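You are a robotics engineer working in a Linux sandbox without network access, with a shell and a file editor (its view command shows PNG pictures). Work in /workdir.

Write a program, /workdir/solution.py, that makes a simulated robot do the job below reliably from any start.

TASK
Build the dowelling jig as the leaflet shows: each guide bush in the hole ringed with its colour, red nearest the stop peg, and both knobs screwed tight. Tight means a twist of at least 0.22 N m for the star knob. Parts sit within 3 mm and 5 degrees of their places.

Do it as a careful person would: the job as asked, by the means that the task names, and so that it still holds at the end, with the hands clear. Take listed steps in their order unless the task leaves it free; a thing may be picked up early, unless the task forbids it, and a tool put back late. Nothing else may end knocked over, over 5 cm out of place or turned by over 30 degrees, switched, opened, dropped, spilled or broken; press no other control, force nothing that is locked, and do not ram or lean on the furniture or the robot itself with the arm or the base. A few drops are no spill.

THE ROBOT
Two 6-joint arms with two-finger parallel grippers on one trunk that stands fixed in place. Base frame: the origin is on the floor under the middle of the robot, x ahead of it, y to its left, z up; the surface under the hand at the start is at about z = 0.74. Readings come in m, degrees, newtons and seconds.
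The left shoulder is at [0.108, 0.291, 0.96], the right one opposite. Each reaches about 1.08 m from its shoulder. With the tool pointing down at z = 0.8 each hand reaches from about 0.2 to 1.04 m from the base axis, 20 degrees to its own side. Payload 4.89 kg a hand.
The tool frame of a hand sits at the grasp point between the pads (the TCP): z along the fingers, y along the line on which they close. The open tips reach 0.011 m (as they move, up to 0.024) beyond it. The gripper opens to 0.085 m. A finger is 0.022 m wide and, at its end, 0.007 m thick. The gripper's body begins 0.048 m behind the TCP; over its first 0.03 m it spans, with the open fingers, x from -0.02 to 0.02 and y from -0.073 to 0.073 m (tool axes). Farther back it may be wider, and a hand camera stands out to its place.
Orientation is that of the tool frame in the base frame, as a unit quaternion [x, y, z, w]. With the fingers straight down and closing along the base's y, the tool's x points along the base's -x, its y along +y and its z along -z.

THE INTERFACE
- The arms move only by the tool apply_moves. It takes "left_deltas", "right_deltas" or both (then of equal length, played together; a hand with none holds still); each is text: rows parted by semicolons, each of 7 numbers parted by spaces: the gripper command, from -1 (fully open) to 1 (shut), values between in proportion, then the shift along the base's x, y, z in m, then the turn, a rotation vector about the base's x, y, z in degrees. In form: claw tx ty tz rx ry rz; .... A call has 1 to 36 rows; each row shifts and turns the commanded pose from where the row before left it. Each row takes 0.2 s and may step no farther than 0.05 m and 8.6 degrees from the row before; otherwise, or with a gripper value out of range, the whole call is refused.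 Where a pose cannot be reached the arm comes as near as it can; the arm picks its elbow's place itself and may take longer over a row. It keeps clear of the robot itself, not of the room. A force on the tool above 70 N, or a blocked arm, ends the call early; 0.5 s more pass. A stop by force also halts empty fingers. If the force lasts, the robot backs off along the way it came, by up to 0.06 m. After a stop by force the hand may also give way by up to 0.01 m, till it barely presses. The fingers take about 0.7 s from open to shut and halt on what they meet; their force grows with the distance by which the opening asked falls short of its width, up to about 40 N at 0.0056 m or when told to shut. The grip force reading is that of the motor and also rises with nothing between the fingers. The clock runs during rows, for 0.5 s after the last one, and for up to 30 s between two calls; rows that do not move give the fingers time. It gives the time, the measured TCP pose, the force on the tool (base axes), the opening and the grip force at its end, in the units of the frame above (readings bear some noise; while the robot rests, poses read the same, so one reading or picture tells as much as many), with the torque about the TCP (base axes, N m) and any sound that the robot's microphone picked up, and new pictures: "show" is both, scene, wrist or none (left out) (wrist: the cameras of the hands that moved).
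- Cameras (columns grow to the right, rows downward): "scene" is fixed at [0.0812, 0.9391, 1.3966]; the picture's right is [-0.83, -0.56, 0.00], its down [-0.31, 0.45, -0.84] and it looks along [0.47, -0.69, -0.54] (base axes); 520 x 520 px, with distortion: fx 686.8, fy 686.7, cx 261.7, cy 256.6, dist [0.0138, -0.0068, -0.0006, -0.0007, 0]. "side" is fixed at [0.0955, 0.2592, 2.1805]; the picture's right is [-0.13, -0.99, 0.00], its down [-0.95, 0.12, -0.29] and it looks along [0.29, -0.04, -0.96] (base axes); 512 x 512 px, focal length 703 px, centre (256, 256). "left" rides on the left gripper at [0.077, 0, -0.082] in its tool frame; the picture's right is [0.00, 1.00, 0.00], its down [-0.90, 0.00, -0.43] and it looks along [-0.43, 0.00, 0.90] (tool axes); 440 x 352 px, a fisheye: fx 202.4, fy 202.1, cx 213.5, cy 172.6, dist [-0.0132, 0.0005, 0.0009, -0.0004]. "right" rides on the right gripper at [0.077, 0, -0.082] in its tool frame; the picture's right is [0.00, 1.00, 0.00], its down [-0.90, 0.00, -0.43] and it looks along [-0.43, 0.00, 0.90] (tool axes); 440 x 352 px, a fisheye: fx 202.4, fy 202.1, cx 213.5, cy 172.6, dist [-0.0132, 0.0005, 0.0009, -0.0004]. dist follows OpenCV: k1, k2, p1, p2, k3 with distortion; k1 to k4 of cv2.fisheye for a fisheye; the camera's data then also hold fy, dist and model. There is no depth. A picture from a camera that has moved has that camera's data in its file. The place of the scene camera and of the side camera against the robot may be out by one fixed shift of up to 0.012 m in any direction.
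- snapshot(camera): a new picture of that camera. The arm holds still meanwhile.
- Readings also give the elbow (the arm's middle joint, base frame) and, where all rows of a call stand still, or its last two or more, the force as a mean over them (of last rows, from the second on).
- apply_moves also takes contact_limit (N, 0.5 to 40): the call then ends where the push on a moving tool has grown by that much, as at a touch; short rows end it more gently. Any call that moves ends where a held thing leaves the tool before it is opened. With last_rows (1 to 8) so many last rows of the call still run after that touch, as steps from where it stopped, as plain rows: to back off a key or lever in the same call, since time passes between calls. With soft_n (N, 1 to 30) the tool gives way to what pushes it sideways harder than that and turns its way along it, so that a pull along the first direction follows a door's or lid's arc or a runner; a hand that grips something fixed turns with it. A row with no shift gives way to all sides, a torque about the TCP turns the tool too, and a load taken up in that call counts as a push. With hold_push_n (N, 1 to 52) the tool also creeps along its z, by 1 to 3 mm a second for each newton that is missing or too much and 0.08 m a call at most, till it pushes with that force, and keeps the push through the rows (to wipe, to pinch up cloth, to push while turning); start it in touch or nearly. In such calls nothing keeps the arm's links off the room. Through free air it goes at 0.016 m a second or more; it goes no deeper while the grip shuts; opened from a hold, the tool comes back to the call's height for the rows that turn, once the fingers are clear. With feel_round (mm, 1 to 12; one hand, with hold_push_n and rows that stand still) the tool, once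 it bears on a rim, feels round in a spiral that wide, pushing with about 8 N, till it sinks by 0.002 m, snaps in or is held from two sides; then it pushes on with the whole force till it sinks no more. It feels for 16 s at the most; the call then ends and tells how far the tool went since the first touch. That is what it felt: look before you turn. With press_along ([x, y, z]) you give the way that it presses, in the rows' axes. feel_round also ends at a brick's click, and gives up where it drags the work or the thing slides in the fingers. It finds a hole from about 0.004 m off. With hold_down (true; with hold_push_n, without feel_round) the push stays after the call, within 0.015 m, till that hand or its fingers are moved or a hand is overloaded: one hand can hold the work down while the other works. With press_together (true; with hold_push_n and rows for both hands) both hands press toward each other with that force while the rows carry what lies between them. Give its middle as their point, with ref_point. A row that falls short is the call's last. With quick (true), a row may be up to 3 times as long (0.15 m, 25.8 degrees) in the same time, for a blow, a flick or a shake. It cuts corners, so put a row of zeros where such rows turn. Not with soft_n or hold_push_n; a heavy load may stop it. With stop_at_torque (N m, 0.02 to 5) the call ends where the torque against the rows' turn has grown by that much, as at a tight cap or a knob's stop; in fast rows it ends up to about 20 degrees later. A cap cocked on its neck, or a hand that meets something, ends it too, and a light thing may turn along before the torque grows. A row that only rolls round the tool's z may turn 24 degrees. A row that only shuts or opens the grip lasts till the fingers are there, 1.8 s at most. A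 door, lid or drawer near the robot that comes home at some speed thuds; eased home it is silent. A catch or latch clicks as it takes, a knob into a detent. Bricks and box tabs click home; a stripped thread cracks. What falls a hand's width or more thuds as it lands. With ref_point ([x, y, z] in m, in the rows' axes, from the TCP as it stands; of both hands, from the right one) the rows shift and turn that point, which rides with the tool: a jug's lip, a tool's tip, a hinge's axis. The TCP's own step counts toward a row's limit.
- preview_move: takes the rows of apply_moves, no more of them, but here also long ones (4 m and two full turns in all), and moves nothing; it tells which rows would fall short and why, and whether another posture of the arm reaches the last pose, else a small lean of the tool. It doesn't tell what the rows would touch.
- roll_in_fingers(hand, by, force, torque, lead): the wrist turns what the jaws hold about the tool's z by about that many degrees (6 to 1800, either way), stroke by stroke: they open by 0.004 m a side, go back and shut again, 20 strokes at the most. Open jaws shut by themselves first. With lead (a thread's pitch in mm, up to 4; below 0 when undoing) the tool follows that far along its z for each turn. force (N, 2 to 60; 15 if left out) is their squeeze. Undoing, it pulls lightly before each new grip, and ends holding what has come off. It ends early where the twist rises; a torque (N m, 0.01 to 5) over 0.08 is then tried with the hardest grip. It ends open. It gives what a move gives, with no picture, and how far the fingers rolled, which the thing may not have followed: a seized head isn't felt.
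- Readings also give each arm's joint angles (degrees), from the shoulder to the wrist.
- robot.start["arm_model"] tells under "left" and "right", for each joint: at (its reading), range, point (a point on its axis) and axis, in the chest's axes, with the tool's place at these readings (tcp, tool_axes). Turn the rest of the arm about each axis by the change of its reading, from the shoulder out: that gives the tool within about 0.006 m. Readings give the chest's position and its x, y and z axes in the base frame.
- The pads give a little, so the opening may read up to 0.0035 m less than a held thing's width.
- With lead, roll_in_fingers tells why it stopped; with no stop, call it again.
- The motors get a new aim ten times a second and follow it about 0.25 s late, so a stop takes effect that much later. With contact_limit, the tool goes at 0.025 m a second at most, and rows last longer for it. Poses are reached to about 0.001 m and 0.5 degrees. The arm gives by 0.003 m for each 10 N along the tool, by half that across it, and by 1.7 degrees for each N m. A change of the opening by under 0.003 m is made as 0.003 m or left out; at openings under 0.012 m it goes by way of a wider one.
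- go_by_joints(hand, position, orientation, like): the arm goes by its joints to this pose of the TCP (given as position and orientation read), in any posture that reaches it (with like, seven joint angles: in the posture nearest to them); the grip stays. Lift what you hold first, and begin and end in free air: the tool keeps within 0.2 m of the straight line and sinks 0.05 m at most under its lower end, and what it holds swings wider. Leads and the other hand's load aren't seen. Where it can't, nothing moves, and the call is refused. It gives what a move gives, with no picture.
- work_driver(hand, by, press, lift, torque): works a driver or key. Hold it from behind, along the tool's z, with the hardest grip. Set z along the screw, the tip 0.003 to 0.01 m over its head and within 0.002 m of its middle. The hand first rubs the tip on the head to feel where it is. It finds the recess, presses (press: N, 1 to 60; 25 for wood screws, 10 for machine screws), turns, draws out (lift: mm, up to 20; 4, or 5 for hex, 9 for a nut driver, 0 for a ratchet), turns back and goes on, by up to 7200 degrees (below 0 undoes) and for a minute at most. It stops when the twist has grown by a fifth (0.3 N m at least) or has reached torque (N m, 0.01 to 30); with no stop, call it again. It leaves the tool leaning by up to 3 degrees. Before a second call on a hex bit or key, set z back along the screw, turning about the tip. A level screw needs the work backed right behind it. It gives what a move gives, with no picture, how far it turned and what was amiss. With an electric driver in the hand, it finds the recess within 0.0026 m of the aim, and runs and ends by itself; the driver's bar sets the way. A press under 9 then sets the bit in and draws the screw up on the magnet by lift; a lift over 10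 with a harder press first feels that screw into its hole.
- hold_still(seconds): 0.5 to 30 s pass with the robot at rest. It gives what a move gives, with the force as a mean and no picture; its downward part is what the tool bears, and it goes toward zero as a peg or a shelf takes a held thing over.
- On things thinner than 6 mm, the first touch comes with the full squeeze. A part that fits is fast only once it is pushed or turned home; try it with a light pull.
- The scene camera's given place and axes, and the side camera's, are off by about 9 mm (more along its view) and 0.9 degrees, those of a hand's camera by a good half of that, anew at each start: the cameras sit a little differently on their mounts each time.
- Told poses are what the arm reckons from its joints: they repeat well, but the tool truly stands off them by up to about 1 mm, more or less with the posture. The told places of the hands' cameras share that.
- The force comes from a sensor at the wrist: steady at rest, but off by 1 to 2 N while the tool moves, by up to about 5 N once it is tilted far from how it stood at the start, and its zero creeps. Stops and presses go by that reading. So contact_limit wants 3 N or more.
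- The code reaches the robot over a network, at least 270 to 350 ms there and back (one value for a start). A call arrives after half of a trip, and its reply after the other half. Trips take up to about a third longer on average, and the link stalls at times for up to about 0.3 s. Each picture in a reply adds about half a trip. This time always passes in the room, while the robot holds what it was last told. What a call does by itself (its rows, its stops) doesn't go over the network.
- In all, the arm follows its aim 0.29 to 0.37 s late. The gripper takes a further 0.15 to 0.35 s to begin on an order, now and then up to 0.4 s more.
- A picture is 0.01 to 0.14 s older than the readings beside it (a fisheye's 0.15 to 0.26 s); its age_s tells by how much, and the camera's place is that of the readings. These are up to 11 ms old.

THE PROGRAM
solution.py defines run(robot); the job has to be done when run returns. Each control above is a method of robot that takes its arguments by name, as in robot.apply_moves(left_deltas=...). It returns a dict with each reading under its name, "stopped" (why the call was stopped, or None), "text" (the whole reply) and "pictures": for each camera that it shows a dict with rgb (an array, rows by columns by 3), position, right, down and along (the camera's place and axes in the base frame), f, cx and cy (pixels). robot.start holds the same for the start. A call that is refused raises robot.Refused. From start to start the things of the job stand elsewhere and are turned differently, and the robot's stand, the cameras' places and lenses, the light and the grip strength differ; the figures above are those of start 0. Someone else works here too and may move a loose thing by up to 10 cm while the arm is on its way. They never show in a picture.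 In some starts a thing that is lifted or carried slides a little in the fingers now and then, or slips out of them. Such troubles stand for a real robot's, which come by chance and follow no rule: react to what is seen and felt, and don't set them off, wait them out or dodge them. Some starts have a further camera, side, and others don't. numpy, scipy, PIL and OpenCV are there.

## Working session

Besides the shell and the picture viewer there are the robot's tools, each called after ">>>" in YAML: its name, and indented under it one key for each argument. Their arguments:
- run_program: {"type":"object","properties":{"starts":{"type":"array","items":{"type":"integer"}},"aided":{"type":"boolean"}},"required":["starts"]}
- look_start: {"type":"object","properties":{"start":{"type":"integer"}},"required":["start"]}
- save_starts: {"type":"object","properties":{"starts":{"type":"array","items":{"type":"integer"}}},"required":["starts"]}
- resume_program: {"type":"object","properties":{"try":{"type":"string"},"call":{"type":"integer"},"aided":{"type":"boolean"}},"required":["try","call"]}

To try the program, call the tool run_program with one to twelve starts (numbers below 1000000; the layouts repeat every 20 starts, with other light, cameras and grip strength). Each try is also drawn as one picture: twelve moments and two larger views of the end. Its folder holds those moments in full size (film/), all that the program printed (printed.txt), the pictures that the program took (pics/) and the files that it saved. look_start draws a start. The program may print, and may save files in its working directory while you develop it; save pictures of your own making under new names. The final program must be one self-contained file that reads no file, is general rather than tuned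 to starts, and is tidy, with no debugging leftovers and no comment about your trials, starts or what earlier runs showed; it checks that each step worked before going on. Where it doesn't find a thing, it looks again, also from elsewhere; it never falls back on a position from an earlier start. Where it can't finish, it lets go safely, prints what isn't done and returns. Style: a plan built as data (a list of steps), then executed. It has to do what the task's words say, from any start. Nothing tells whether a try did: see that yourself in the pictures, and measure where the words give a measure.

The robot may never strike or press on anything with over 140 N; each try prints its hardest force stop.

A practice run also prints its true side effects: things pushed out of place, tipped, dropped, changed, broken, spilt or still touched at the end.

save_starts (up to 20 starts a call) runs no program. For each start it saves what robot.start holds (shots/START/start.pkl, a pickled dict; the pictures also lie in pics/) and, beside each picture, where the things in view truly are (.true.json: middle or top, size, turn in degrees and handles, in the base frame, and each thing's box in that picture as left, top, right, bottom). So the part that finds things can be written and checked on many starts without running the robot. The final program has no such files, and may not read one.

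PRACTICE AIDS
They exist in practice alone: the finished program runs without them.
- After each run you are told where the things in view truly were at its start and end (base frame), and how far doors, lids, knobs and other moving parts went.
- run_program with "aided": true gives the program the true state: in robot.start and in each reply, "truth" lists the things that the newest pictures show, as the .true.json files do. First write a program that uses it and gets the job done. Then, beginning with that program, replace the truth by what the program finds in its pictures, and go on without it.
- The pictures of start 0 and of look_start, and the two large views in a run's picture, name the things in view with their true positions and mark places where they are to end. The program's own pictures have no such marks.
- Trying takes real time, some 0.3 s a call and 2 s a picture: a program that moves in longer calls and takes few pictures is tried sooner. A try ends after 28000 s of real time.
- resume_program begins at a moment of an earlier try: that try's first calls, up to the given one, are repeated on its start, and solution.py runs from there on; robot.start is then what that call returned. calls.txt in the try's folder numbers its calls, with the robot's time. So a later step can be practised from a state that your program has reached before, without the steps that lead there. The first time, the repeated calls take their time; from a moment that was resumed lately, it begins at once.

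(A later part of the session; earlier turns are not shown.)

```bash
cd /workdir && cat src/30_fitting.py src/40_finding.py
```

```text
# ---------------------------------------------------------------- fitting shapes to pictures

@dataclass(eq=False)
class Thing:
    """A part at a pose, and how well the pictures bear that out."""
    kind: Kind
    pose: np.ndarray
    match: float = 0.0

    @property
    def middle(self):
        return carry(self.pose, self.kind.middle)

    def contains(self, points, margin):
        """Whether any of the points lies in it, or within the margin."""
        local = carry(invert(self.pose), points)
        return any((local @ solid.normals.T < solid.offsets + margin).all(-1).any() for solid in self.kind.solids)

    def clashes(self, others):
        return any(other.contains(self.middle, min(4 * MM, self.kind.deck / 3)) for other in others)

    def cloud(self):
        return carry(self.pose, np.concatenate([solid.cloud() for solid in self.kind.solids]))


def own_edges(kind, pose, view, blockers):
    """For each outline of a part: the points that a view shows, and one pixel's step outward at each."""
    eye = carry(invert(pose), view.eye)
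    outlines = [outline for outline in kind.solids + kind.marks if outline.signal]
    found = []
    for index, outline in enumerate(outlines):
        points, tangents, outward = outline.seen_from(eye)
        keep = np.ones(len(points), bool)
        for solid in kind.solids:
            if solid is not outline and outline in kind.solids:
                keep &= ~solid.crossed(eye, points, 0.5 * MM, np.inf if solid.signal == outline.signal else 0.99)
            elif solid.z > outline.z + MM > MM:
                keep &= ~solid.crossed(eye, points, 1.5 * MM)
        normals = unit(np.cross(points - eye, tangents))
        normals *= np.sign((normals * outward).sum(1))[:, None]
        found.append((np.full(keep.sum(), index), points[keep], normals[keep]))
    owners, points, normals = (np.concatenate(column) for column in zip(*found))
    points, normals = carry(pose, points), normals @ pose[:3, :3].T
    keep = view.in_frame(view.project(points)) & ~view.behind_hand(points, 1.5 * MM)
    for other in blockers:
        local = invert(other.pose)
        for solid in other.kind.solids:
            keep &= ~solid.crossed(carry(local, view.eye), carry(local, points), MM, 0.97)
    steps = normals * view.pixel_size(points)[:, None]
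    return [(outlines[index], points[keep & (owners == index)], steps[keep & (owners == index)])
            for index in np.unique(owners[keep])]


def visible_edges(kind, pose, view, blockers):
    members = [Thing(kind, pose)] + [Thing(part.kind, pose @ part.pose) for part in kind.parts]
    others = members + blockers + view.held
    return [edge for member in members
            for edge in own_edges(member.kind, member.pose, view, [other for other in others if other is not member])]


def edge_match(kind, pose, views, blockers, shifts, width=1.5):
    """How well the views show the part's edges at this pose, moved by each of the shifts."""
    total, count = np.zeros(len(shifts)), 0
    for view in views:
        for outline, points, steps in visible_edges(kind, pose, view, blockers):
            pixels = view.project(points)
            across = view.project(points + width * steps) - pixels
            rates = np.stack([view.project(points + MM * axis) - pixels for axis in (X, Y, Z)]) / MM
            moved = pixels + np.tensordot(shifts, rates, 1)
            weight = min(1, 60 / len(outline.points))
            total += weight * view.border_match(outline.signal, moved - across, moved, moved + across).sum(1)
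            count += weight * len(points)
    return total / max(count, 20 * len(views), 1)


def slide_search(kind, poses, views, blockers, radius, directions=(X, Y)):
    """Each pose slid, within the radius, to where it matches best; the best first."""
    step = max(0.8 * MM, radius / 14)
    line = np.arange(-radius, radius + step / 2, step)
    shifts = np.stack(np.meshgrid(*[line] * len(directions)), -1).reshape(-1, len(directions)) @ np.array(directions)
    fits = []
    for pose in poses:
        matches = edge_match(kind, pose, views, blockers, shifts, width=2.0)
        fits.append(Thing(kind, shift(*shifts[matches.argmax()]) @ pose, float(matches.max())))
    return sorted(fits, key=lambda fit: -fit.match)


def refine(kind, start, views, blockers, freedom, axes=np.eye(3), reaches=(4, 3, 2, 1.5, 1.5)):
    """Pulls a pose onto the edges. freedom: how far (mm, degrees) it is expected to shift along and turn about axes."""
    stiffness = np.diag(1 / (np.asarray(freedom) * np.repeat((MM, DEG), 3)) ** 2)
    pose, moved = start, np.zeros(6)
    for reach in reaches:
        pivot = carry(pose, kind.middle)
        found = []
        for view in views:
            for outline, points, steps in visible_edges(kind, pose, view, blockers):
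                rates = steps / (steps ** 2).sum(1, keepdims=True)
                found.append((np.c_[rates @ axes, np.cross(points - pivot, rates) @ axes],
                              *view.edge_offsets(outline.signal, points, steps, reach)))
        if not found:
            return Thing(kind, pose)
        effects, offsets, clarity = (np.concatenate(column) for column in zip(*found))
        change = np.zeros(6)
        for scale in (0.6 * reach, 0.4 * reach, 0.3 * reach, 0.3 * reach):
            weighted = effects.T * clarity / (1 + ((offsets - effects @ change) / scale) ** 2) ** 2
            change = np.linalg.solve(weighted @ effects + stiffness, weighted @ offsets - stiffness @ moved)
        moved += change
        spin = make_pose(axes=Rotation.from_rotvec(axes @ change[3:]).as_matrix())
        pose = shift(*(pivot + axes @ change[:3])) @ spin @ shift(*-pivot) @ pose
    match = edge_match(kind, pose, views, blockers, np.zeros((1, 3)))[0]
    return Thing(kind, pose, float(match))


# ---------------------------------------------------------------- finding things on the table

class Chart(Picture):
    """Views merged into one picture from above, which is sharp at one height."""
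    BOUNDS, STEP = (0.14, 1.14, -0.72, 0.72), 2 * MM

    def __init__(self, views, z):
        super().__init__()
        self.grid = ground_grid(self.BOUNDS, self.STEP, z)
        total, weight = np.zeros(self.grid.shape), np.zeros(self.grid.shape[:2])
        for view in views:
            near = np.linalg.norm(self.grid - view.eye, axis=-1) < 0.7
            pixels, rays = view.project(self.grid[near]), self.grid[near] - view.eye
            trust = (rays[:, 2] / (rays ** 2).sum(1)) ** 4 * (sample(view.clear, pixels) > 0.99)
            total[near] += trust[:, None] * sample(view.logs, pixels)
            weight[near] += trust
        self.seen = weight > 0
        self.logs = (total / (weight[..., None] + 1e-9)).astype(np.float32)

    def project(self, points):
        return (points[..., :2] - self.grid[0, 0, :2])[..., ::-1] / self.STEP

    def area(self, points, margin=0.0):
        """The cells within a margin of the points' convex hull."""
        hull = cv2.convexHull(np.round(self.project(points)).astype(np.int32))
        mask = cv2.fillConvexPoly(np.zeros(self.seen.shape, np.uint8), hull, 1)
        return cv2.polylines(mask, [hull], True, 1, int(2 * margin / self.STEP) + 1) > 0

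    def patch_heat(self, paint, corners, yaw):
        """How much a patch of this paint and outline would stand out from its surroundings, at each cell."""
        rim = max(5, int(np.ptp(corners, axis=0).min() / self.STEP / 4))
        half = int(np.linalg.norm(corners, axis=1).max() / self.STEP) + rim + 1
        cells = (corners @ turn(Z, yaw)[:2, :2].T)[:, ::-1] / self.STEP + half
        inside = cv2.fillPoly(np.zeros((2 * half + 1,) * 2, np.float32), [np.round(cells).astype(np.int32)], 1)
        around = cv2.dilate(inside, disc(rim)) - inside
        return cv2.filter2D(self.signal(paint), -1, inside / inside.sum() - around / around.sum())

    def ring_heat(self, paint, corners):
        """How much of a round border of this paint shows about each cell, less what straight edges account for."""
        cells, spokes = self.project(self.grid), corners[::2, ::-1] / self.STEP
        heat = blur(np.mean([self.border_match(paint, cells + 0.65 * spoke, None, cells + spoke + 2 * unit(spoke))
                             for spoke in spokes], axis=0), 0.7)
        ends = np.round(15 * unit(circle(1)[:14])).astype(int)
        lines = [cv2.line(np.zeros((31, 31), np.uint8), 15 - end, 15 + end, 1) for end in ends]
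        return heat - np.max([cv2.morphologyEx(heat, cv2.MORPH_OPEN, line) for line in lines], axis=0)

    def peaks(self, paint, corners, yaws, allowed, count):
        """The poses at which an outline fits best; a round one has no yaws."""
        heats = [self.patch_heat(paint, corners, yaw) for yaw in yaws] or [self.ring_heat(paint, corners)]
        heat, best = np.max(heats, axis=0) * allowed, np.argmax(heats, axis=0)
        poses = []
        while len(poses) < count and heat.max() > 0.08:
            cell = np.unravel_index(heat.argmax(), heat.shape)
            poses.append(flat_pose(*self.grid[cell], yaws[best[cell]] if yaws else 0))
            heat[self.area(carry(poses[-1], np.c_[corners, np.zeros(len(corners))]), 8 * MM)] = 0
        return poses


def table_top(views):
    """The corners of the table."""
    chart = Chart(views, TABLE)
    bare = cv2.morphologyEx((chart.signal('table') * chart.seen > 0.6).astype(np.uint8), cv2.MORPH_OPEN, disc(4))
    _, labels, stats, _ = cv2.connectedComponentsWithStats(bare)
    areas = stats[:, cv2.CC_STAT_AREA]
    points = chart.grid[(labels > 0) & (areas[labels] > 0.1 * areas[1:].max())]
    return cv2.boxPoints(cv2.minAreaRect(points[:, :2].astype(np.float32)))


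def best_views(views, point, blockers, count):
    """The nearest views that show a point."""
    def shows(view):
        hidden = any(solid.crossed(carry(invert(other.pose), view.eye), carry(invert(other.pose), point[None]), 0, 0.9)[0]
                     for other in blockers for solid in other.kind.solids)
        return sample(view.clear, view.project(point[None]))[0] > 0.99 and not hidden
    return sorted(filter(shows, views), key=lambda view: np.linalg.norm(view.eye - point))[:count]


def find_leaflet(views):
    chart = Chart(views, TABLE)
    fits = []
    for guess in chart.peaks('paper', rectangle(-210, 210, 0, 40), range(-140, -39, 4), chart.seen, 4):
        pose = guess @ turn(X, LEAFLET_SLOPE)
        seen = best_views(views, pose[:3, 3], [], 6)
        fits.append(refine(LEAFLET, pose, seen, [], (20, 20, 0.1, 3, 0.1, 4), guess[:3, :3], reaches=(8, 6, 4, 3)))
    return max(fits, key=lambda fit: fit.match, default=None)


def resting_poses(kind, spot, tilt):
    """The poses in which a part may rest on a spot, tilted so about its x axis."""
    if kind.long:
        yaws = [yaw_of(spot) + end + skew for end in (0, 180)[:1 + (kind.period == 360 or tilt == 90)] for skew in (-3, -1, 1, 3)]
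    else:
        yaws = np.arange(0, 360, 20) if tilt == 90 else np.arange(0, max(kind.period, 1), 6)
    tipped = Thing(kind, turn(X, tilt))
    resting = shift(*-tipped.middle[:2], -tipped.cloud()[:, 2].min()) @ tipped.pose
    return [flat_pose(*spot[:3, 3], yaw) @ resting for yaw in yaws]


def identify(kind, spot, views, blockers):
    """The pose near a spot that fits a kind of part best."""
    views = best_views(views, spot[:3, 3] + kind.deck * Z, blockers, 4)
    fits = []
    for tilt in kind.tilts:
        for guess in slide_search(kind, resting_poses(kind, spot, tilt), views, blockers, (16 if kind.long else 8) * MM)[:2]:
            fit = refine(kind, guess.pose, views, blockers, (4, 4, 3, 5, 5, 6))
            afloat = fit.cloud()[:, 2].min() - spot[2, 3]
            fit.match -= 0.06 * (tilt != 0) + 0.2 * ramp(abs(afloat), 3 * MM, 12 * MM) * (afloat < 0 or not kind.long)
            fit.match *= not fit.clashes(blockers)
            fits.append(fit)
    return max(fits, key=lambda fit: fit.match)


def settled(thing, level):
    """The thing set square and down on a level, where it is that nearly."""
    kind, pose = thing.kind, thing.pose
    for tilt in kind.tilts:
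        upright = pose @ turn(X, -tilt)
        if lean_of(upright) < (1.5 if kind.long else 6) or not kind.width:
            pose = flat_pose(*thing.middle, yaw_of(upright)) @ turn(X, tilt) @ shift(*-kind.middle)
            afloat = (Thing(kind, pose).cloud()[:, 2].min() if tilt else pose[2, 3]) - level
            return Thing(kind, shift(z=-afloat * (afloat < 3 * MM)) @ pose, thing.match)
    return thing


def follow(thing, views, blockers, rise=0.1, tip=0.05):
    """The thing as new views show it, within a centimetre of where it was. It may have risen (mm) and tipped (degrees)."""
    kind, middle = thing.kind, thing.middle
    skews = (-2, 0, 2) if kind.long else np.arange(0, max(kind.period, 1), 6)
    poses = [shift(*middle) @ turn(Z, skew) @ shift(*-middle) @ thing.pose for skew in skews]
    guess = slide_search(kind, poses, views, blockers, 10 * MM)[0]
    return refine(kind, guess.pose, views, blockers, (3, 3, rise, tip, tip, 3), reaches=(3, 2, 1.5, 1.5))


def free_area(chart, table, known):
    """The cells of the table that are not behind the leaflet or taken up by a part."""
    area = chart.area(table, 0.02)
    for other in known:
        if other.kind is LEAFLET:
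            area &= ~chart.area(np.r_[other.cloud(), other.cloud() + X], 0.01)
        elif other.kind.width:
            area &= ~chart.area(other.cloud())
    return area


def bulk(values):
    """The span of the values, without thin tails."""
    density = (np.abs(values[:, None] - values[::5]) < 3).sum(1)
    dense = values[density > 0.4 * density.max()]
    return dense.min(), dense.max()


def find_racks(views, table, known):
    """The pale blocks on the table that are none of the known things."""
    chart = Chart(views, TABLE + RACK_HEIGHT * MM)
    pale = (np.maximum(chart.signal('pale'), chart.signal('paper')) > 0.5) & free_area(chart, table, known)
    blocks = cv2.morphologyEx(pale.astype(np.uint8), cv2.MORPH_CLOSE, disc(2))
    for contour in cv2.findContours(blocks, cv2.RETR_LIST, cv2.CHAIN_APPROX_NONE)[0]:
        if len(contour) < 150:
            cv2.fillPoly(blocks, [contour], 1)
    count, labels = cv2.connectedComponents(cv2.morphologyEx(blocks, cv2.MORPH_OPEN, disc(6)))
    racks = []
    for points in (chart.grid[labels == label] for label in range(1, count)):
        x, y, _ = points.mean(0)
        along = np.linalg.eigh(np.cov(points[:, :2].T))[1][:, 1]
        pose = flat_pose(x, y, TABLE, np.arctan2(along[1], along[0]) / DEG)
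        spans = [bulk(values) for values in carry(invert(pose), points).T[:2] / MM]
        if np.ptp(spans[0]) > 45 and cv2.pointPolygonTest(table, (x, y), True) > 0.035:
            racks.append(Thing(Kind('rack', 'pale', [Prism(rectangle(*spans[0], *spans[1]), 0, RACK_HEIGHT)]), pose))
    return racks


def search(kind, views, table, known, count, support=None):
    """The likeliest places of a kind of part, on the table or on a support, clear of the things known; the best first."""
    top = kind.solids[0]
    level = support.pose[2, 3] + support.kind.deck if support else TABLE + kind.perch
    chart = Chart(views, level + top.z - 3 * MM)
    allowed = free_area(chart, table, [other for other in known if not support or other.cloud()[:, 2].max() > level + MM])
    if support:
        allowed &= chart.area(support.cloud())
    elif kind.perch:
        allowed &= np.any([chart.area(other.cloud(), 0.03) for other in known if other.kind.name == 'rack'], axis=0)
    if kind.long:
        spots = [at_height(spot, level) for spot in chart.peaks(kind.paint, top.corners, range(0, 180, 4), allowed, count + 4)]
    else:
        glances = [slide_search(kind, [at_height(spot, level)], best_views(views, spot[:3, 3], known, 4), known, 6 * MM)[0]
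                   for spot in chart.peaks(kind.paint, top.corners, [], allowed, 30)]
        glances = [glance for glance in glances if not glance.clashes(known)]
        spots = [glance.pose for glance in sorted(glances, key=lambda glance: -glance.match)[:count + 5]]
    found = []
    for fit in sorted((identify(kind, spot, views, known) for spot in spots), key=lambda fit: -fit.match):
        free = sample(allowed.astype(np.float32), chart.project(fit.middle[None]))[0] > 0.5
        if free and not fit.clashes(known + found):
            found.append(settled(fit, level))
    return found
```

```bash
cd /workdir && cat src/50_arms.py src/60_bench.py
```

```text
# ---------------------------------------------------------------- moving the arms

DOWN = turn(Y, 180)
FULL_OPENING, SPARE = 0.085, 10 * MM


class Trouble(Exception):
    """Something did not go as it should."""


class Misfit(Trouble):
    """The part in the hand does not go into its place."""


class Lost(Trouble):
    """A part is not where it was thought to be."""

    def __init__(self, thing, how):
        super().__init__(f'the {thing.kind.name} {how}')
        self.thing = thing


def hand_pose(x, y, z, yaw=0, pitch=0):
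    """The fingers down, or pitched forward; at yaw 0 the camera is on the robot's side."""
    return flat_pose(x, y, z, yaw) @ turn(Y, -pitch) @ DOWN


def as_text(rows):
    return '; '.join(' '.join(f'{value:.5f}' for value in row) for row in rows)


class Arm:
    def __init__(self, rig, side, sign):
        self.rig, self.side, self.sign = rig, side, sign
        self.shoulder = np.array([0.108, sign * 0.291])
        self.parked = hand_pose(0.40, sign * 0.48, 1.0)
        self.asked_opening = FULL_OPENING
        self.mount = np.zeros(6)
        self.load, self.load_width = None, 0.0

    def read(self, name):
        return self.rig.reading[f'{self.side}_{name}']

    @property
    def pose(self):
        return make_pose(self.read('position'), Rotation.from_quat(self.read('orientation')).as_matrix())

    @property
    def opening(self):
        return self.read('grip_width')

    @property
    def other(self):
        return self.rig.right if self is self.rig.left else self.rig.left

    @property
    def held(self):
        """The load, which is kept in the tool's frame, in the robot's."""
        return Thing(self.load.kind, self.pose @ self.load.pose)

    def view(self):
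        view = View(self.rig.reading['pictures'][self.side], self.pose, self.opening, self.mount)
        view.held = [self.held] if self.load else []
        return view

    def heading(self, pose):
        """The direction from the shoulder to a pose, and the wrist's roll there."""
        ahead, aside = pose[:2, 3] - self.shoulder
        bearing = np.arctan2(aside, ahead) / DEG
        _, _, sine, cosine = Rotation.from_matrix((pose @ DOWN)[:3, :3]).as_quat()
        return bearing, wrap(2 * np.arctan2(sine, cosine) / DEG - bearing)

    def line(self, start, end, stride=0.04):
        """Poses, a row apart, on a straight way that keeps the wrist's roll off its stop."""
        yaws = [sum(self.heading(pose)) for pose in (start, end)]
        tilts = [Rotation.from_matrix((pose @ DOWN @ turn(Z, -yaw))[:3, :3]).as_rotvec(degrees=True)
                 for pose, yaw in zip((start, end), yaws)]
        turning = abs(yaws[1] - yaws[0]) + np.linalg.norm(tilts[1] - tilts[0])
        count = int(max(distance(start, end) / stride, turning / 8.3)) + 1
        ends = np.array([np.r_[pose[:3, 3], tilt, yaw] for pose, tilt, yaw in zip((start, end), tilts, yaws)])
        return [shift(*mix[:3]) @ turn(mix[3:6], 1) @ turn(Z, mix[6]) @ DOWN for mix in np.linspace(*ends, count + 1)[1:]]

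    def way(self, waypoints, stride=0.04):
        return [pose for start, end in zip([self.pose] + waypoints, waypoints) for pose in self.line(start, end, stride)]

    def rows(self, poses, count):
        """The rows that lead through the poses, made up to a count with rows that stand still."""
        claw = 1 - 2 * self.asked_opening / FULL_OPENING
        steps = [[claw, *(b[:3, 3] - a[:3, 3]), *turn_between(a, b)] for a, b in zip([self.pose] + poses, poses)]
        return steps + [[claw] + [0] * 6] * (count - len(steps))

    def reaches(self, waypoints):
        rows = self.rows(waypoints, 0)
        return 'every row is in reach' in self.rig.robot.preview_move(**{f'{self.side}_deltas': as_text(rows)})['text']

    def go(self, *waypoints, stride=0.04, **options):
        return self.rig.move({self: self.way(list(waypoints), stride)}, **options)

    def look(self, *waypoints, **options):
        self.go(*waypoints, rest=3, show='wrist', **options)
        return self.view()

    def set_opening(self, opening):
        self.asked_opening = min(opening, FULL_OPENING)
        self.go(rest=5)

    def grip(self, load, width):
        """Shuts the fingers, and tells whether they hold something of this width."""
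        self.set_opening(0)
        print('  grip', self.opening, self.read('grasp_force'))  # DEV
        if -4 * MM < self.opening - width < 3 * MM:
            self.load, self.load_width = load, self.opening
        else:
            self.set_opening(max(self.opening, width) + SPARE)
        return bool(self.load)

    def release(self):
        self.load = None
        self.set_opening(self.load_width + SPARE)


class Rig:
    """The robot, and its latest readings."""
    MOST_ROWS = 36

    def __init__(self, robot):
        self.robot, self.reading = robot, robot.start
        self.arms = self.left, self.right = Arm(self, 'left', 1), Arm(self, 'right', -1)

    @property
    def holder(self):
        return next((arm for arm in self.arms if arm.load), None)

    def call(self, control, **arguments):
        self.reading = getattr(self.robot, control)(**arguments)
        for arm in self.arms:
            if arm.load and arm.opening < arm.load_width - 5 * MM:
                dropped, arm.load = arm.held, None
                print('  DROP', self.reading['stopped'], dropped.middle / MM)  # DEV
                raise Lost(dropped, 'slipped out of the fingers')
        return self.reading

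    def move(self, ways, rest=1, show='none', **options):
        """Plays each arm's poses. Tells whether it was stopped, which only a move with options may be."""
        count = max(map(len, ways.values())) + rest
        rows = {arm: arm.rows(poses, count) for arm, poses in ways.items()}
        for first in range(0, count, self.MOST_ROWS):
            last = first + self.MOST_ROWS
            deltas = {f'{arm.side}_deltas': as_text(rows[arm][first:last]) for arm in rows}
            stop = self.call('apply_moves', show=show if last >= count else 'none', **deltas, **options)['stopped']
            if stop and not options:
                raise Trouble(f'a move was stopped: {stop}')
            if stop:
                return True
        return False


# ---------------------------------------------------------------- keeping track of the bench

TRAVEL_Z = 0.94
FIRST_LOOK = (0.50, 0.17, 1.04, 0, 35)
SURVEY = [(0.42, 0.16, 0.95, 0), (0.42, 0.42, 0.95, 0), (0.55, 0.32, 0.88, 100), (0.60, 0.32, 0.88, 0),
          (0.55, 0.32, 0.88, -100), (0.60, 0.14, 0.95, 0), (0.78, 0.14, 0.95, 0), (0.80, 0.42, 0.95, 0)]
SECOND_SURVEY = [(0.66, 0.46, 0.92, 50), (0.36, 0.36, 0.92, 100), (0.36, 0.20, 0.92, -60), (0.68, 0.22, 0.92, -60)]
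FINDING_ORDER = [BASE, BAR, FENCE, RED, YELLOW, BLUE, WASHER, SPACER, KNOB, PEG]
CLEAR_LEAD = 0.15


def gap_to(tool, opening, cloud):
    """The distance from a hand to the nearest of some points; below 0 where one lies inside it."""
    points = carry(invert(tool), cloud[np.linalg.norm(cloud - tool[:3, 3], axis=1) < 0.25])
    boxes = hand_boxes(opening)
    beyond = np.maximum(boxes[:, :1] - points, points - boxes[:, 1:])
    return np.min(np.linalg.norm(beyond.clip(0), axis=-1) + beyond.max(-1).clip(None, 0), initial=0.1)


class Bench:
    """What stands on the table and where, and the ways over it."""

    def __init__(self, rig):
        self.rig = rig
        self.leaflet = self.table = self.base = None
        self.racks, self.loose, self.fitted = [], [], []

    def things(self, but=None):
        return [thing for thing in [self.leaflet, self.base] + self.racks + self.loose + self.fitted
                if thing and thing is not but]

    def arm_for(self, point):
        return self.rig.left if point[1] > 0 else self.rig.right

    def cramped(self, arm, pose, margin):
        """Whether the hand or its load would come within a margin of the leaflet or of the wall behind it."""
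        load = carry(pose, arm.load.cloud()[::5] if arm.load else np.zeros((1, 3)))
        farthest = max(pose[0, 3] + max(0.085, 0.115 * pose[0, 0]), load[:, 0].max())
        return (farthest + margin > self.leaflet.pose[0, 3] + WALL_BEHIND_LEAFLET or self.leaflet.contains(load, margin)
                or gap_to(pose, arm.asked_opening, self.leaflet.cloud()[::3]) < margin)

    def drawn_back(self, arm, pose):
        """The pose, drawn back toward the robot until it has room."""
        while any(self.cramped(arm, shift(x=-back) @ pose, 0.035) for back in (0, 0.1, 0.2)) and pose[0, 3] > 0.35:
            pose = shift(x=-0.02) @ pose
        return pose

    def route(self, arm, goal):
        """Waypoints up, across and down to a pose, round the leaflet where need be."""
        ends = [at_height(pose, max(pose[2, 3], TRAVEL_Z)) for pose in (arm.pose, goal)]
        for limit in (1.2, 0.7, 0.62, 0.54, 0.46):
            across = [shift(x=min(0, limit - pose[0, 3])) @ pose for pose in ends]
            if not any(self.cramped(arm, pose, 0.02) for pose in arm.line(*across)[:-1]):
                break
        waypoints = [arm.pose]
        for pose in (ends[0], *across, ends[1], goal):
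            if distance(pose, waypoints[-1]) > 0.1 * MM or np.abs(turn_between(pose, waypoints[-1])).max() > 0.01:
                waypoints.append(pose)
        return waypoints[1:]

    def park(self, arm):
        if distance(arm.pose, arm.parked) > 0.01:
            arm.go(*self.route(arm, arm.parked))

    def look_from(self, arm, pose):
        self.park(arm.other)
        return arm.look(*self.route(arm, pose))

    def look_with_both(self, x, y, z, yaw, pitch=0):
        poses = {arm: hand_pose(x, arm.sign * y, z, arm.sign * yaw, pitch) for arm in self.rig.arms}
        if self.leaflet:
            poses = {arm: self.drawn_back(arm, pose) for arm, pose in poses.items()}
        self.rig.move({arm: arm.way([pose]) for arm, pose in poses.items()}, rest=3, show='wrist')
        return [arm.view() for arm in self.rig.arms]

    def look_closely(self, point, z=0.88, yaws=(-50, 50), arm=None):
        """Views of a point from different sides."""
        arm = arm or self.arm_for(point)
        poses = [hand_pose(*point[:2], z, yaw) @ shift(x=-0.02) for yaw in yaws]
        if arm.heading(arm.pose)[1] > 0:
            poses.reverse()
        return [self.look_from(arm, self.drawn_back(arm, pose)) for pose in poses]

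    def candidates(self, kind, count, views, anywhere):
        """Where a kind of part may be: as parts are laid out, or anywhere, which takes in the tops of other things."""
        places = [(kind, None)]
        if anywhere:
            flat = FLAT_WASHER if kind.perch else kind
            decks = [self.base] + self.racks + [thing for thing in self.fitted + self.loose if thing.kind is BAR]
            places += [(flat, deck) for deck in decks + [None] * (flat is not kind)]
        fits = [fit for sought, deck in places for fit in search(sought, views, self.table, self.things(), count, deck)]
        return sorted(fits, key=lambda fit: -fit.match)

    def find(self, kind, count, views, anywhere=False):
        """Up to so many parts of a kind. Doubtful places get a closer look, which is added to the views."""
        fits = self.candidates(kind, count, views, anywhere)
        weakest = fits[count - 1].match if len(fits) >= count else 0
        rivals = [fit for fit in fits[:count + 2] if fit.match > max(weakest - CLEAR_LEAD, kind.least_match / 2)]
        print(kind.name, [(round(float(f.match), 2), f.middle / MM, round(lean_of(f.pose))) for f in rivals])  # DEV
        if len(rivals) > count or weakest < kind.least_match:
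            for fit in rivals:
                if fit.match < weakest + CLEAR_LEAD:
                    views += self.look_closely(fit.middle)
            fits = self.candidates(kind, count, views, anywhere)
            print('  again', [(round(float(f.match), 2), f.middle / MM, round(lean_of(f.pose))) for f in fits[:count + 1]])  # DEV
        return [fit for fit in fits[:count] if fit.match > kind.least_match]

    def find_all(self, kind, count, views, anywhere=False):
        for stations in ([], SECOND_SURVEY):
            for station in stations:
                views += self.look_from_both(*station)
            found = self.find(kind, count, views, anywhere)
            if len(found) == count:
                return found
        raise Trouble(f'no {kind.name} is to be seen')

    def look_from_both(self, *station):
        for arm in self.rig.arms:
            if arm.sign * arm.pose[1, 3] < 0.13 or arm.pose[2, 3] < 0.91:
                self.park(arm)
        return self.look_with_both(*station)

    def survey(self, kinds):
        """Lines up the hand cameras on the table's pattern, then finds the base, the racks and these parts."""
        pairs = [self.look_with_both(*FIRST_LOOK)]
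        self.leaflet = find_leaflet(pairs[0])
        print('leaflet', self.leaflet.match, self.leaflet.pose[:3, 3])  # DEV
        pairs += [self.look_with_both(*station) for station in SURVEY]
        for arm, views in zip(self.rig.arms, zip(*pairs)):
            arm.mount, misfit = calibrate(views[1:])
            print('misfit', misfit)  # DEV
            views[0].remount(arm.mount)
        views = [view for pair in pairs for view in pair]
        self.leaflet, self.table = find_leaflet(views), table_top(views)
        self.table[:, 0] = self.table[:, 0].clip(None, self.leaflet.pose[0, 3] + WALL_BEHIND_LEAFLET - 0.11)
        self.base, = self.find_all(BASE, 1, views)
        for kind in FINDING_ORDER[1:]:
            if kind is WASHER:
                blocks = find_racks(views, self.table, self.things())
                self.racks = [block for block in blocks if block.middle[0] < self.leaflet.pose[0, 3] + 0.05]
            self.loose += self.find_all(kind, kinds.count(kind), views)

    def find_again(self, thing):
        """Looks for a thing that is not where it was: nearby, then all over the table."""
        self.loose = [other for other in self.loose if other is not thing]
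        kind = WASHER if thing.kind is FLAT_WASHER else thing.kind
        views = self.look_closely(thing.middle, z=0.96)
        found = [fit for fit in self.find(kind, 1, views, anywhere=True) if fit.match > kind.least_match + CLEAR_LEAD]
        if not found:
            views += [view for x, y, _, yaw in SURVEY for view in self.look_from_both(x, y, 0.95, yaw)]
            found = self.find_all(kind, 1, views, anywhere=True)
        self.loose += found

    def jig(self):
        """The base with what has been fitted to it, as one thing."""
        parts = [Thing(part.kind, invert(self.base.pose) @ part.pose) for part in self.fitted]
        return Thing(replace(BASE, parts=parts), self.base.pose)

    def move_jig(self, motion):
        for thing in [self.base] + self.fitted:
            thing.pose = motion @ thing.pose

    def sight_jig(self, views, blockers=()):
        """Follows the jig, and tells whether it was seen. A faint sighting counts only if it shows no change."""
        jig = self.jig()
        seen = follow(jig, views, [self.leaflet, *self.racks, *self.loose, *blockers])
        moved = np.linalg.norm(seen.cloud() - jig.cloud(), axis=1).max()
        print(f'  jig {seen.match:.2f}', (seen.middle - jig.middle)[:2] / MM, round(wrap(yaw_of(seen.pose) - yaw_of(jig.pose)), 2))  # DEV
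        if seen.match < (0.2 if moved < 2.5 * MM else 0.4):
            return False
        self.move_jig(seen.pose @ invert(jig.pose))
        return True

    def find_jig(self, arm):
        """Looks for the jig from high up and from three sides."""
        jig = self.jig()
        views = self.look_closely(jig.middle, 1.0, (-60, 0, 60), arm)
        known = [self.leaflet] + self.racks + self.loose
        fits = [follow(jig, views, known)] + search(jig.kind, views, self.table, known, 1)
        seen = max(fits, key=lambda fit: fit.match)
        print(f'  find_jig {seen.match:.2f}', (seen.middle - jig.middle)[:2] / MM, round(wrap(yaw_of(seen.pose) - yaw_of(jig.pose)), 2))  # DEV
        if seen.match < 0.25:
            raise Trouble('the jig is not to be seen')
        self.move_jig(seen.pose @ invert(jig.pose))
```

```bash
cd /workdir && cat src/70_steps.py src/80_plan.py; cat wrap.py build.sh
```

```text
# ---------------------------------------------------------------- picking up

MEETING = (0.48, 0.0, 0.93)


def top_holds(kind):
    """The tool's poses, in a part's frame, from which it can be put in place."""
    height = kind.grip_z + tip_reach(kind.width)
    if kind.long:
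        return [turn(Z, end) @ shift(-offset * MM, 0, height) @ DOWN for offset in (25, 35, 12, -10) for end in (0, 180)]
    return [turn(Z, yaw) @ shift(z=height) @ DOWN for yaw in range(0, 360, kind.period or 15)]


def tipped_holds(part):
    """The holds on a part that lies on its side or top which leave room for the other hand, and their width."""
    kind, lying = part.kind, lean_of(part.pose) < 135
    if kind.long:
        width = kind.deck - SHANK * MM if lying else kind.width
        spots = [shift(x * MM, 0, kind.middle[2]) @ turn(X, -90 if lying else 180) @ turn(Z, yaw)
                 for x in (-45, 45) for yaw in (0, 180)]
    else:
        stem = kind.solids[-1]
        width = 2 * stem.corners.max()
        spots = [shift(z=min(stem.z, SHANK * MM) - (13 if lying else 2) * MM) @ turn(X, -90 if lying else 180) @ turn(Z, yaw)
                 for yaw in range(-90, 270, 180 if lying else 30)]
    depth = kind.width / 2 - 2 * MM if lying else 0
    return [spot @ shift(z=tip_reach(width) - depth) @ DOWN for spot in spots], width


def crowding(tool, opening, things):
    """A cost that grows steeply as the hand comes near to things."""
    gaps = np.array([gap_to(tool, opening, thing.cloud()) - 0.012 * (thing.kind is LEAFLET) for thing in things])
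    return np.exp(-gaps / (4 * MM)).sum()


def awkwardness(arm, tool):
    """A cost for the wrist's roll and for reaching over to the other arm's side."""
    roll, across = abs(arm.heading(tool)[1]), -arm.sign * tool[1, 3]
    return 0.05 * (roll / 180) ** 2 + 0.5 * max(across, 0) + 100 * (roll > 163) + 100 * (across > 0.28)


def cheapest(options):
    return min(options, key=lambda option: option[0])


def best_seat(bench, step, arm, hold):
    """Of the part's right poses on the jig, the one that suits this arm and hold best, after its cost."""
    options = []
    for yaw in range(0, 360, step.kind.period if step.kind.long else 15):
        seat = bench.base.pose @ step.seat @ turn(Z, yaw)
        tool = shift(z=step.short) @ seat @ hold
        options.append((crowding(tool, step.kind.width + SPARE, bench.things()) + awkwardness(arm, tool), seat))
    return cheapest(options)


def best_meeting(giver, kind, hold):
    """How to hand over a part so held: the cost, the part's pose in the air, and the other hand's hold on it."""
    lean = giver.sign * lean_of(hold @ DOWN) / 2
    taking = shift(*MEETING) @ turn(X, lean) @ DOWN
    options = []
    for top in top_holds(kind):
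        giving = taking @ invert(top) @ hold
        askew = 1 - giving[:3, 2] @ (turn(X, -lean) @ DOWN)[:3, 2]
        apart = abs(top[0, 3] - hold[0, 3]) if kind.long else 0.07
        roll = abs(giver.heading(giving)[1])
        cost = 200 * askew + (roll / 180) ** 2 + 20 * abs(apart - 0.07) + 100 * (roll > 135 or apart < 0.06)
        options.append((cost, taking @ invert(top), top))
    return cheapest(options)


def choose_hold(bench, step, part):
    """The arm, hold and width that keep farthest from everything else, now and later."""
    kind, tipped = part.kind, lean_of(part.pose) > 45
    holds, width = tipped_holds(part) if tipped else (top_holds(kind), kind.width)
    around = [thing for thing in bench.things(but=part) if not thing.contains(part.pose[:3, 3], (2 * MM + kind.perch) * (not kind.long))]
    options = []
    for rank, hold in enumerate(holds):
        now = crowding(part.pose @ hold, width + SPARE, around)
        for arm in bench.rig.arms:
            if tipped:
                later = best_meeting(arm, kind, hold)[0]
            else:
                later = best_seat(bench, step, arm, hold)[0] + 0.02 * (rank // 2) if kind.long else 0
            cost = now + awkwardness(arm, part.pose @ hold) + 10 * bench.cramped(arm, part.pose @ hold, 0) + later
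            options.append((cost, arm, hold, width))
    print(f'  hold cost {cheapest(options)[0]:.2f}', cheapest(options)[1].side)  # DEV
    return cheapest(options)[1:]


def nearest_twin(thing, pose):
    """Of the poses in which a thing looks the same, the one nearest to a pose."""
    skew = yaw_of(invert(pose) @ thing.pose)
    return thing.pose @ turn(Z, (wrap(skew, thing.kind.period) if thing.kind.period else 0) - skew)


def fetch(bench, step):
    """Comes down on a part for a step, looking twice on the way, and lifts it."""
    seat = carry(bench.base.pose, step.seat[:3, 3])
    parts = [thing for thing in bench.loose if thing.kind.name == step.kind.name]
    part = min(parts, key=lambda thing: np.linalg.norm(thing.middle - seat))
    arm, hold, width = choose_hold(bench, step, part)
    arm.asked_opening = width + SPARE
    clear = part.cloud()[:, 2].max() + 5 * MM - carry(part.pose @ hold, tip_reach(width) * Z)[2]
    for look, back in ((partial(bench.look_from, arm), clear + 0.05), (arm.look, clear)):
        seen = follow(part, [look(part.pose @ hold @ shift(z=-back))], bench.things(but=part))
        print(f'  seen {seen.match:.2f}', (seen.middle - part.middle)[:2] / MM, round(lean_of(seen.pose)))  # DEV
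        if seen.match < part.kind.least_match:
            raise Lost(part, 'is not where it was')
        part.pose = nearest_twin(seen, part.pose)
    arm.go(part.pose @ hold, stride=0.004, contact_limit=5)
    note('at', (invert(part.pose @ hold) @ arm.pose)[:3, 3] / MM, arm.rig.reading['stopped'])  # DEV
    miss = carry(invert(arm.pose), (part.pose @ hold)[:3, 3])
    if np.linalg.norm(miss) > 3 * MM or not arm.grip(Thing(part.kind, shift(*miss * (1, 0, 1)) @ invert(hold)), width):
        raise Lost(part, 'could not be gripped')
    bench.loose.remove(part)
    arm.go(shift(z=0.02) @ arm.pose, stride=0.01, rest=0)


def sight_load(arm, view):
    """Measures how the part lies in the fingers. A short one can only have slid along them."""
    kind, axes = arm.load.kind, view.tool[:3, :3]
    view.held = []
    guess = slide_search(kind, [arm.held.pose], [view], [], 7 * MM, directions=[axes[:, 0 if kind.long else 2]])[0]
    freedom, reaches = ((2, 0.4, 1.5, 0.3, 3, 1), (5, 3, 2, 1.5)) if kind.long else ((0.5, 0.4, 2.5, 0.3, 0.5, 3), (2, 1.5, 1.5))
    seen = refine(kind, guess.pose, [view], [], freedom, axes, reaches)
    load = Thing(kind, invert(view.tool) @ seen.pose)
    print(f'  load {seen.match:.2f}', (load.middle - arm.load.middle) / MM, turn_between(arm.load.pose, load.pose), arm.opening)  # DEV
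    if seen.match > kind.least_match:
        arm.load = load
    view.held = [arm.held]
    return view


def hand_over(bench, giver):
    """Passes a tipped part to the other hand, which takes it from its top."""
    taker, kind = giver.other, giver.load.kind
    _, in_air, top = best_meeting(giver, kind, invert(giver.load.pose))
    sight_load(giver, bench.look_from(giver, in_air @ invert(giver.load.pose)))
    taking = giver.held.pose @ top
    taker.asked_opening = kind.width + SPARE
    taker.go(*bench.route(taker, taking @ shift(z=-0.1)), taking @ shift(z=-0.04), show='wrist')  # DEV show
    taker.go(taking, stride=0.004, contact_limit=5, show='both')  # DEV show
    note('meet', (invert(taking) @ taker.pose)[:3, 3] / MM, turn_between(taking, taker.pose), bench.rig.reading['stopped'], giver.read('joint angles'), taker.read('joint angles'))  # DEV
    taken = distance(taker.pose, taking) < 3 * MM and taker.grip(Thing(kind, invert(top)), kind.width)
    if taken:
        giver.release()
    empty = giver if taken else taker
    empty.go(empty.pose @ shift(z=-0.1), stride=0.02)
    if not taken:
        raise Trouble(f'the {kind.name} could not be handed over')


# ---------------------------------------------------------------- putting in place

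KNOB_TORQUE, THREAD_PITCH = 0.35, 1.25
MOST_SLIDE, SEAT_TOLERANCE = 9 * MM, 3 * MM


def line_up(bench, step, arm):
    """Sights the part and the jig, brings the part just over its place, and tells its pose there."""
    on_base = invert(bench.base.pose) @ best_seat(bench, step, arm, invert(arm.load.pose))[1]
    hover = bench.base.pose @ shift(y=-on_base[1, 3]) @ on_base @ invert(arm.load.pose)
    views = [sight_load(arm, bench.look_from(arm, at_height(hover, TRAVEL_Z)))]
    if not bench.sight_jig(views):
        bench.find_jig(arm)
        views = []
    hover = shift(z=step.entry + 0.015) @ bench.base.pose @ on_base @ invert(arm.load.pose)
    views.append(sight_load(arm, bench.look_from(arm, hover)))
    if not bench.sight_jig(views):
        raise Trouble('the jig is not where it was')
    seat = bench.base.pose @ on_base
    arm.go(shift(z=step.entry + 4 * MM) @ seat @ invert(arm.load.pose), stride=0.01, rest=2)
    return seat


def height_over(arm, seat):
    return arm.held.pose[2, 3] - seat[2, 3]


def note(*words):  # DEV
    print('  ' + ' '.join(str(word)[:70] for word in words))  # DEV


def report(arm, seat, what):  # DEV
    off = invert(seat) @ arm.pose @ arm.load.pose  # DEV
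    print(f'  {what}', off[:3, 3] / MM, turn_between(np.eye(4), off), arm.read('force'), arm.read('wrist_torque')[2], arm.opening, [l[:14] + l[44:80] for l in arm.rig.reading['text'].split('\n') if not l.startswith(('left', 'right', 't:', 'chest', 'truth'))])  # DEV


def lower(step, arm, seat):
    """Lowers the part toward its seat for as long as it gets on, and tells how high over it it is then."""
    goal, before = step.short or -1.5 * MM, np.inf
    while goal + MM < height_over(arm, seat) < before - MM:
        before = height_over(arm, seat)
        arm.go(shift(z=goal - before) @ arm.pose, stride=0.003, contact_limit=6)
        report(arm, seat, 'lowered')  # DEV
    return height_over(arm, seat)


def enter(step, arm, seat):
    """Lowers the part into its hole or over its stud, feeling for the way if it meets the rim."""
    if lower(step, arm, seat) > step.entry - 4 * MM:
        arm.go(rest=3, hold_push_n=10, feel_round=4)
        report(arm, seat, 'felt')  # DEV
        found = 'held from two sides' in arm.rig.reading['text']
        if lower(step, arm, seat) > step.entry - (0 if found else 4 * MM):
            raise Misfit(f'the {step.name} does not go in')


def press_home(step, arm, seat):
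    enter(step, arm, seat)
    for force in (12, 28):
        arm.go(rest=10, hold_push_n=force)
        report(arm, seat, 'pushed')  # DEV
        if height_over(arm, seat) < 1.5 * MM:
            break
    if height_over(arm, seat) > MOST_SLIDE:
        raise Misfit(f'the {step.name} does not go home')
    arm.release()


def slip_on(step, arm, seat):
    enter(step, arm, seat)
    arm.release()


def tighten(arm):
    """Rolls a knob in the fingers until it is tight."""
    for _ in range(4):
        text = arm.rig.call('roll_in_fingers', hand=arm.side, by=1800, force=15, torque=KNOB_TORQUE, lead=THREAD_PITCH)['text']
        note('rolled', arm.pose[:3, 3] / MM, [l for l in text.split('\n') if not l.startswith(('left', 'right', 't:', 'chest', 'truth'))][-1:], text.split('rolled')[1][:7])  # DEV
        arm.asked_opening = arm.opening
        if 'torque asked for' in text:
            return True
    return False


def screw_tight(step, arm, seat):
    enter(step, arm, seat)
    arm.load = None
    if not tighten(arm):
        raise Lost(Thing(step.kind, seat), 'does not come tight')


def check_seated(bench, step, arm):
    """Looks from two sides whether the part sits in its place, and from two more before it judges that it does not."""
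    part = Thing(step.kind, bench.base.pose @ step.seat)
    for z, yaws in ((0.92, (-50, 50)), (0.9, (-100, 0, 100))):
        views = bench.look_closely(part.middle, z, yaws, arm)
        if not bench.sight_jig(views, [part]):
            bench.find_jig(arm)
        part.pose = bench.base.pose @ step.seat
        seen = follow(part, views, bench.things(), rise=3, tip=0.5)
        ends = [part.kind.middle + x * part.kind.long * X for x in (-0.1, 0.1)]
        off = np.linalg.norm(carry(seen.pose, ends) - carry(part.pose, ends), axis=1).max()
        print(f'  placed {seen.match:.2f}', (invert(part.pose) @ seen.pose)[:3, 3] / MM, f'{off / MM:.1f}')  # DEV
        if seen.match > 0.22 and off < SEAT_TOLERANCE:
            spin = yaw_of(invert(part.pose) @ seen.pose) if part.kind is KNOB else 0
            return bench.fitted.append(Thing(part.kind, part.pose @ turn(Z, spin)))
    raise Lost(part, 'does not sit in its place')


def put_away(bench, arm):
    """Sets what the hand holds down on the nearest free piece of the table."""
    upright = flat_pose(0, 0, 0, 90) @ DOWN
    drop = TABLE - carry(upright, arm.load.cloud())[:, 2].min()
    options = []
    for spot in ground_grid((0.42, 0.72, -0.45, 0.46), 0.03, max(drop, TABLE + tip_reach(arm.opening) + MM)).reshape(-1, 3):
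        tool = shift(*spot) @ upright
        taken = any(thing.contains(carry(tool, arm.load.cloud()[::3]), 0.02) for thing in bench.things())
        options.append((100 * taken + crowding(tool, arm.opening + SPARE, bench.things()) + awkwardness(arm, tool)
                        + distance(tool, arm.pose), tool))
    tool = cheapest(options)[1]
    bench.park(arm.other)
    arm.go(*bench.route(arm, shift(z=0.02) @ tool))
    arm.go(tool, stride=0.003, contact_limit=5)
    arm.go(rest=8, hold_push_n=5)
    bench.loose.append(Thing(FLAT_WASHER if arm.load.kind.perch else arm.load.kind, arm.held.pose))
    arm.release()


# ---------------------------------------------------------------- the plan

ATTEMPTS = 7


@dataclass(eq=False)
class Step:
    """A part, its seat on the base, and how it is put there.

    entry: how far over its seat the part first meets its hole or stud.
    short: how far over its seat it is let go, where the fingers cannot follow it down.
    """
    name: str
    kind: Kind
    action: callable
    seat: np.ndarray
    entry: float
    short: float = 0.0


def in_hole(kind, x, y, z):
    return Step(kind.name, kind, press_home, shift(x * MM, y * MM, (z - SHANK) * MM), SHANK * MM)


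def on_stud(name, kind, action, x, z, short=0):
    return Step(name, kind, action, shift(x * MM, STUD_Y * MM, z * MM), (STUD_TOP - z) * MM, short * MM)


BAR_Z = BASE_TOP + SPACER_HEIGHT
BAR_TOP = BAR_Z + BAR_HEIGHT
STUDS = {'first': -STUD_X, 'second': STUD_X}

PLAN = [
    in_hole(PEG, PEG_X, PEG_Y, BASE_TOP),
    in_hole(FENCE, 0, FENCE_Y, BASE_TOP),
    *(on_stud(f'{which} spacer', SPACER, slip_on, x, BASE_TOP, short=4) for which, x in STUDS.items()),
    on_stud('guide bar', BAR, press_home, 0, BAR_Z),
    *(in_hole(kind, RINGS[kind.paint][0], STUD_Y, BAR_TOP) for kind in (RED, YELLOW, BLUE)),
    *(on_stud(f'{which} washer', WASHER, slip_on, x, BAR_TOP, short=7) for which, x in STUDS.items()),
    *(on_stud(f'{which} knob', KNOB, screw_tight, x, BAR_TOP + WASHER_HEIGHT) for which, x in STUDS.items()),
]


def put_in(bench, step):
    """Takes a step's part, or goes on with it if it is in a hand, and puts it in its place. Tells which arm did."""
    rig = bench.rig
    if not rig.holder:
        fetch(bench, step)
    if lean_of(DOWN @ rig.holder.load.pose) > 45:
        hand_over(bench, rig.holder)
    arm = rig.holder
    step.action(step, arm, line_up(bench, step, arm))
    return arm


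def carry_out(bench, step):
    """Does a step and checks it. A lost part is looked for, and one that twice fails to go in is gripped anew."""
    lost, placed_by, misfits = None, None, 0
    for _ in range(ATTEMPTS):
        try:
            if lost:
                bench.find_again(lost)
                lost = None
            if misfits == 2 and bench.rig.holder:
                misfits = 0
                put_away(bench, bench.rig.holder)
            placed_by = placed_by or put_in(bench, step)
            return check_seated(bench, step, placed_by)
        except Trouble as trouble:
            print(f'Trouble: {trouble}.')
            misfits += isinstance(trouble, Misfit)
            if isinstance(trouble, Lost):
                lost, placed_by, misfits = trouble.thing, None, 0
    raise Trouble(f'the {step.name} could not be fitted')


def run(robot):
    bench, to_do = Bench(Rig(robot)), list(PLAN)
    try:
        bench.survey([step.kind for step in PLAN])
        while to_do:
            print(to_do[0].name.upper(), len(robot.log), bench.rig.reading['t'])  # DEV
            carry_out(bench, to_do[0])
            to_do.pop(0)
    except (Trouble, robot.Refused) as trouble:
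        print(f'Stopped, as {trouble}.')
    try:
        while bench.rig.holder:
            put_away(bench, bench.rig.holder)
        for arm in bench.rig.arms:
            bench.park(arm)
    except (Trouble, robot.Refused) as trouble:
        print(f'The hands could not be cleared, as {trouble}.')
    print('Not done: ' + ', '.join(step.name for step in to_do) if to_do else 'The jig is built.')


# ---- dev wrapper
import pickle as _pickle, traceback as _tb
np.set_printoptions(precision=2, suppress=True, linewidth=170)
class _Logged:
    def __init__(s, robot):
        s._r, s.start, s.Refused, s.log = robot, robot.start, robot.Refused, [('start', {}, s._slim(robot.start))]
        s.truth = robot.start.get('truth')
    def _slim(s, r):
        r = dict(r)
        r['pictures'] = {k: dict(p, rgb=cv2.imencode('.png', p['rgb'])[1]) for k, p in (r.get('pictures') or {}).items() if k in ('left', 'right')}
        return r
    def __getattr__(s, name):
        def f(**kw):
            r = getattr(s._r, name)(**kw)
            s.log.append((name, kw, s._slim(r)))
            return r
        return f
import builtins as _b
_lines = []
def print(*a):
    _lines.append(' '.join(str(x) for x in a))
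    if type(_L._r).__name__ == 'Replay': _b.print(_lines[-1])
_run = run
def run(robot):
    global _L
    _L = _Logged(robot)
    try: _run(_L)
    except Exception: print(_tb.format_exc())
    finally:
        if type(robot).__name__ == 'Replay': return
        open('out.txt', 'w').write('\n'.join(_lines) + '\n'); _b.print(' | '.join([l for l in _lines[:-1] if l.startswith(('Trouble','Stopped','The hands'))]+[_lines[-1][-300:]]))
        _pickle.dump(_L.log, open('log.pkl', 'wb'))
cd /workdir; cat src/[0-9]*.py wrap.py > solution.py; python3 -c "import solution"
```

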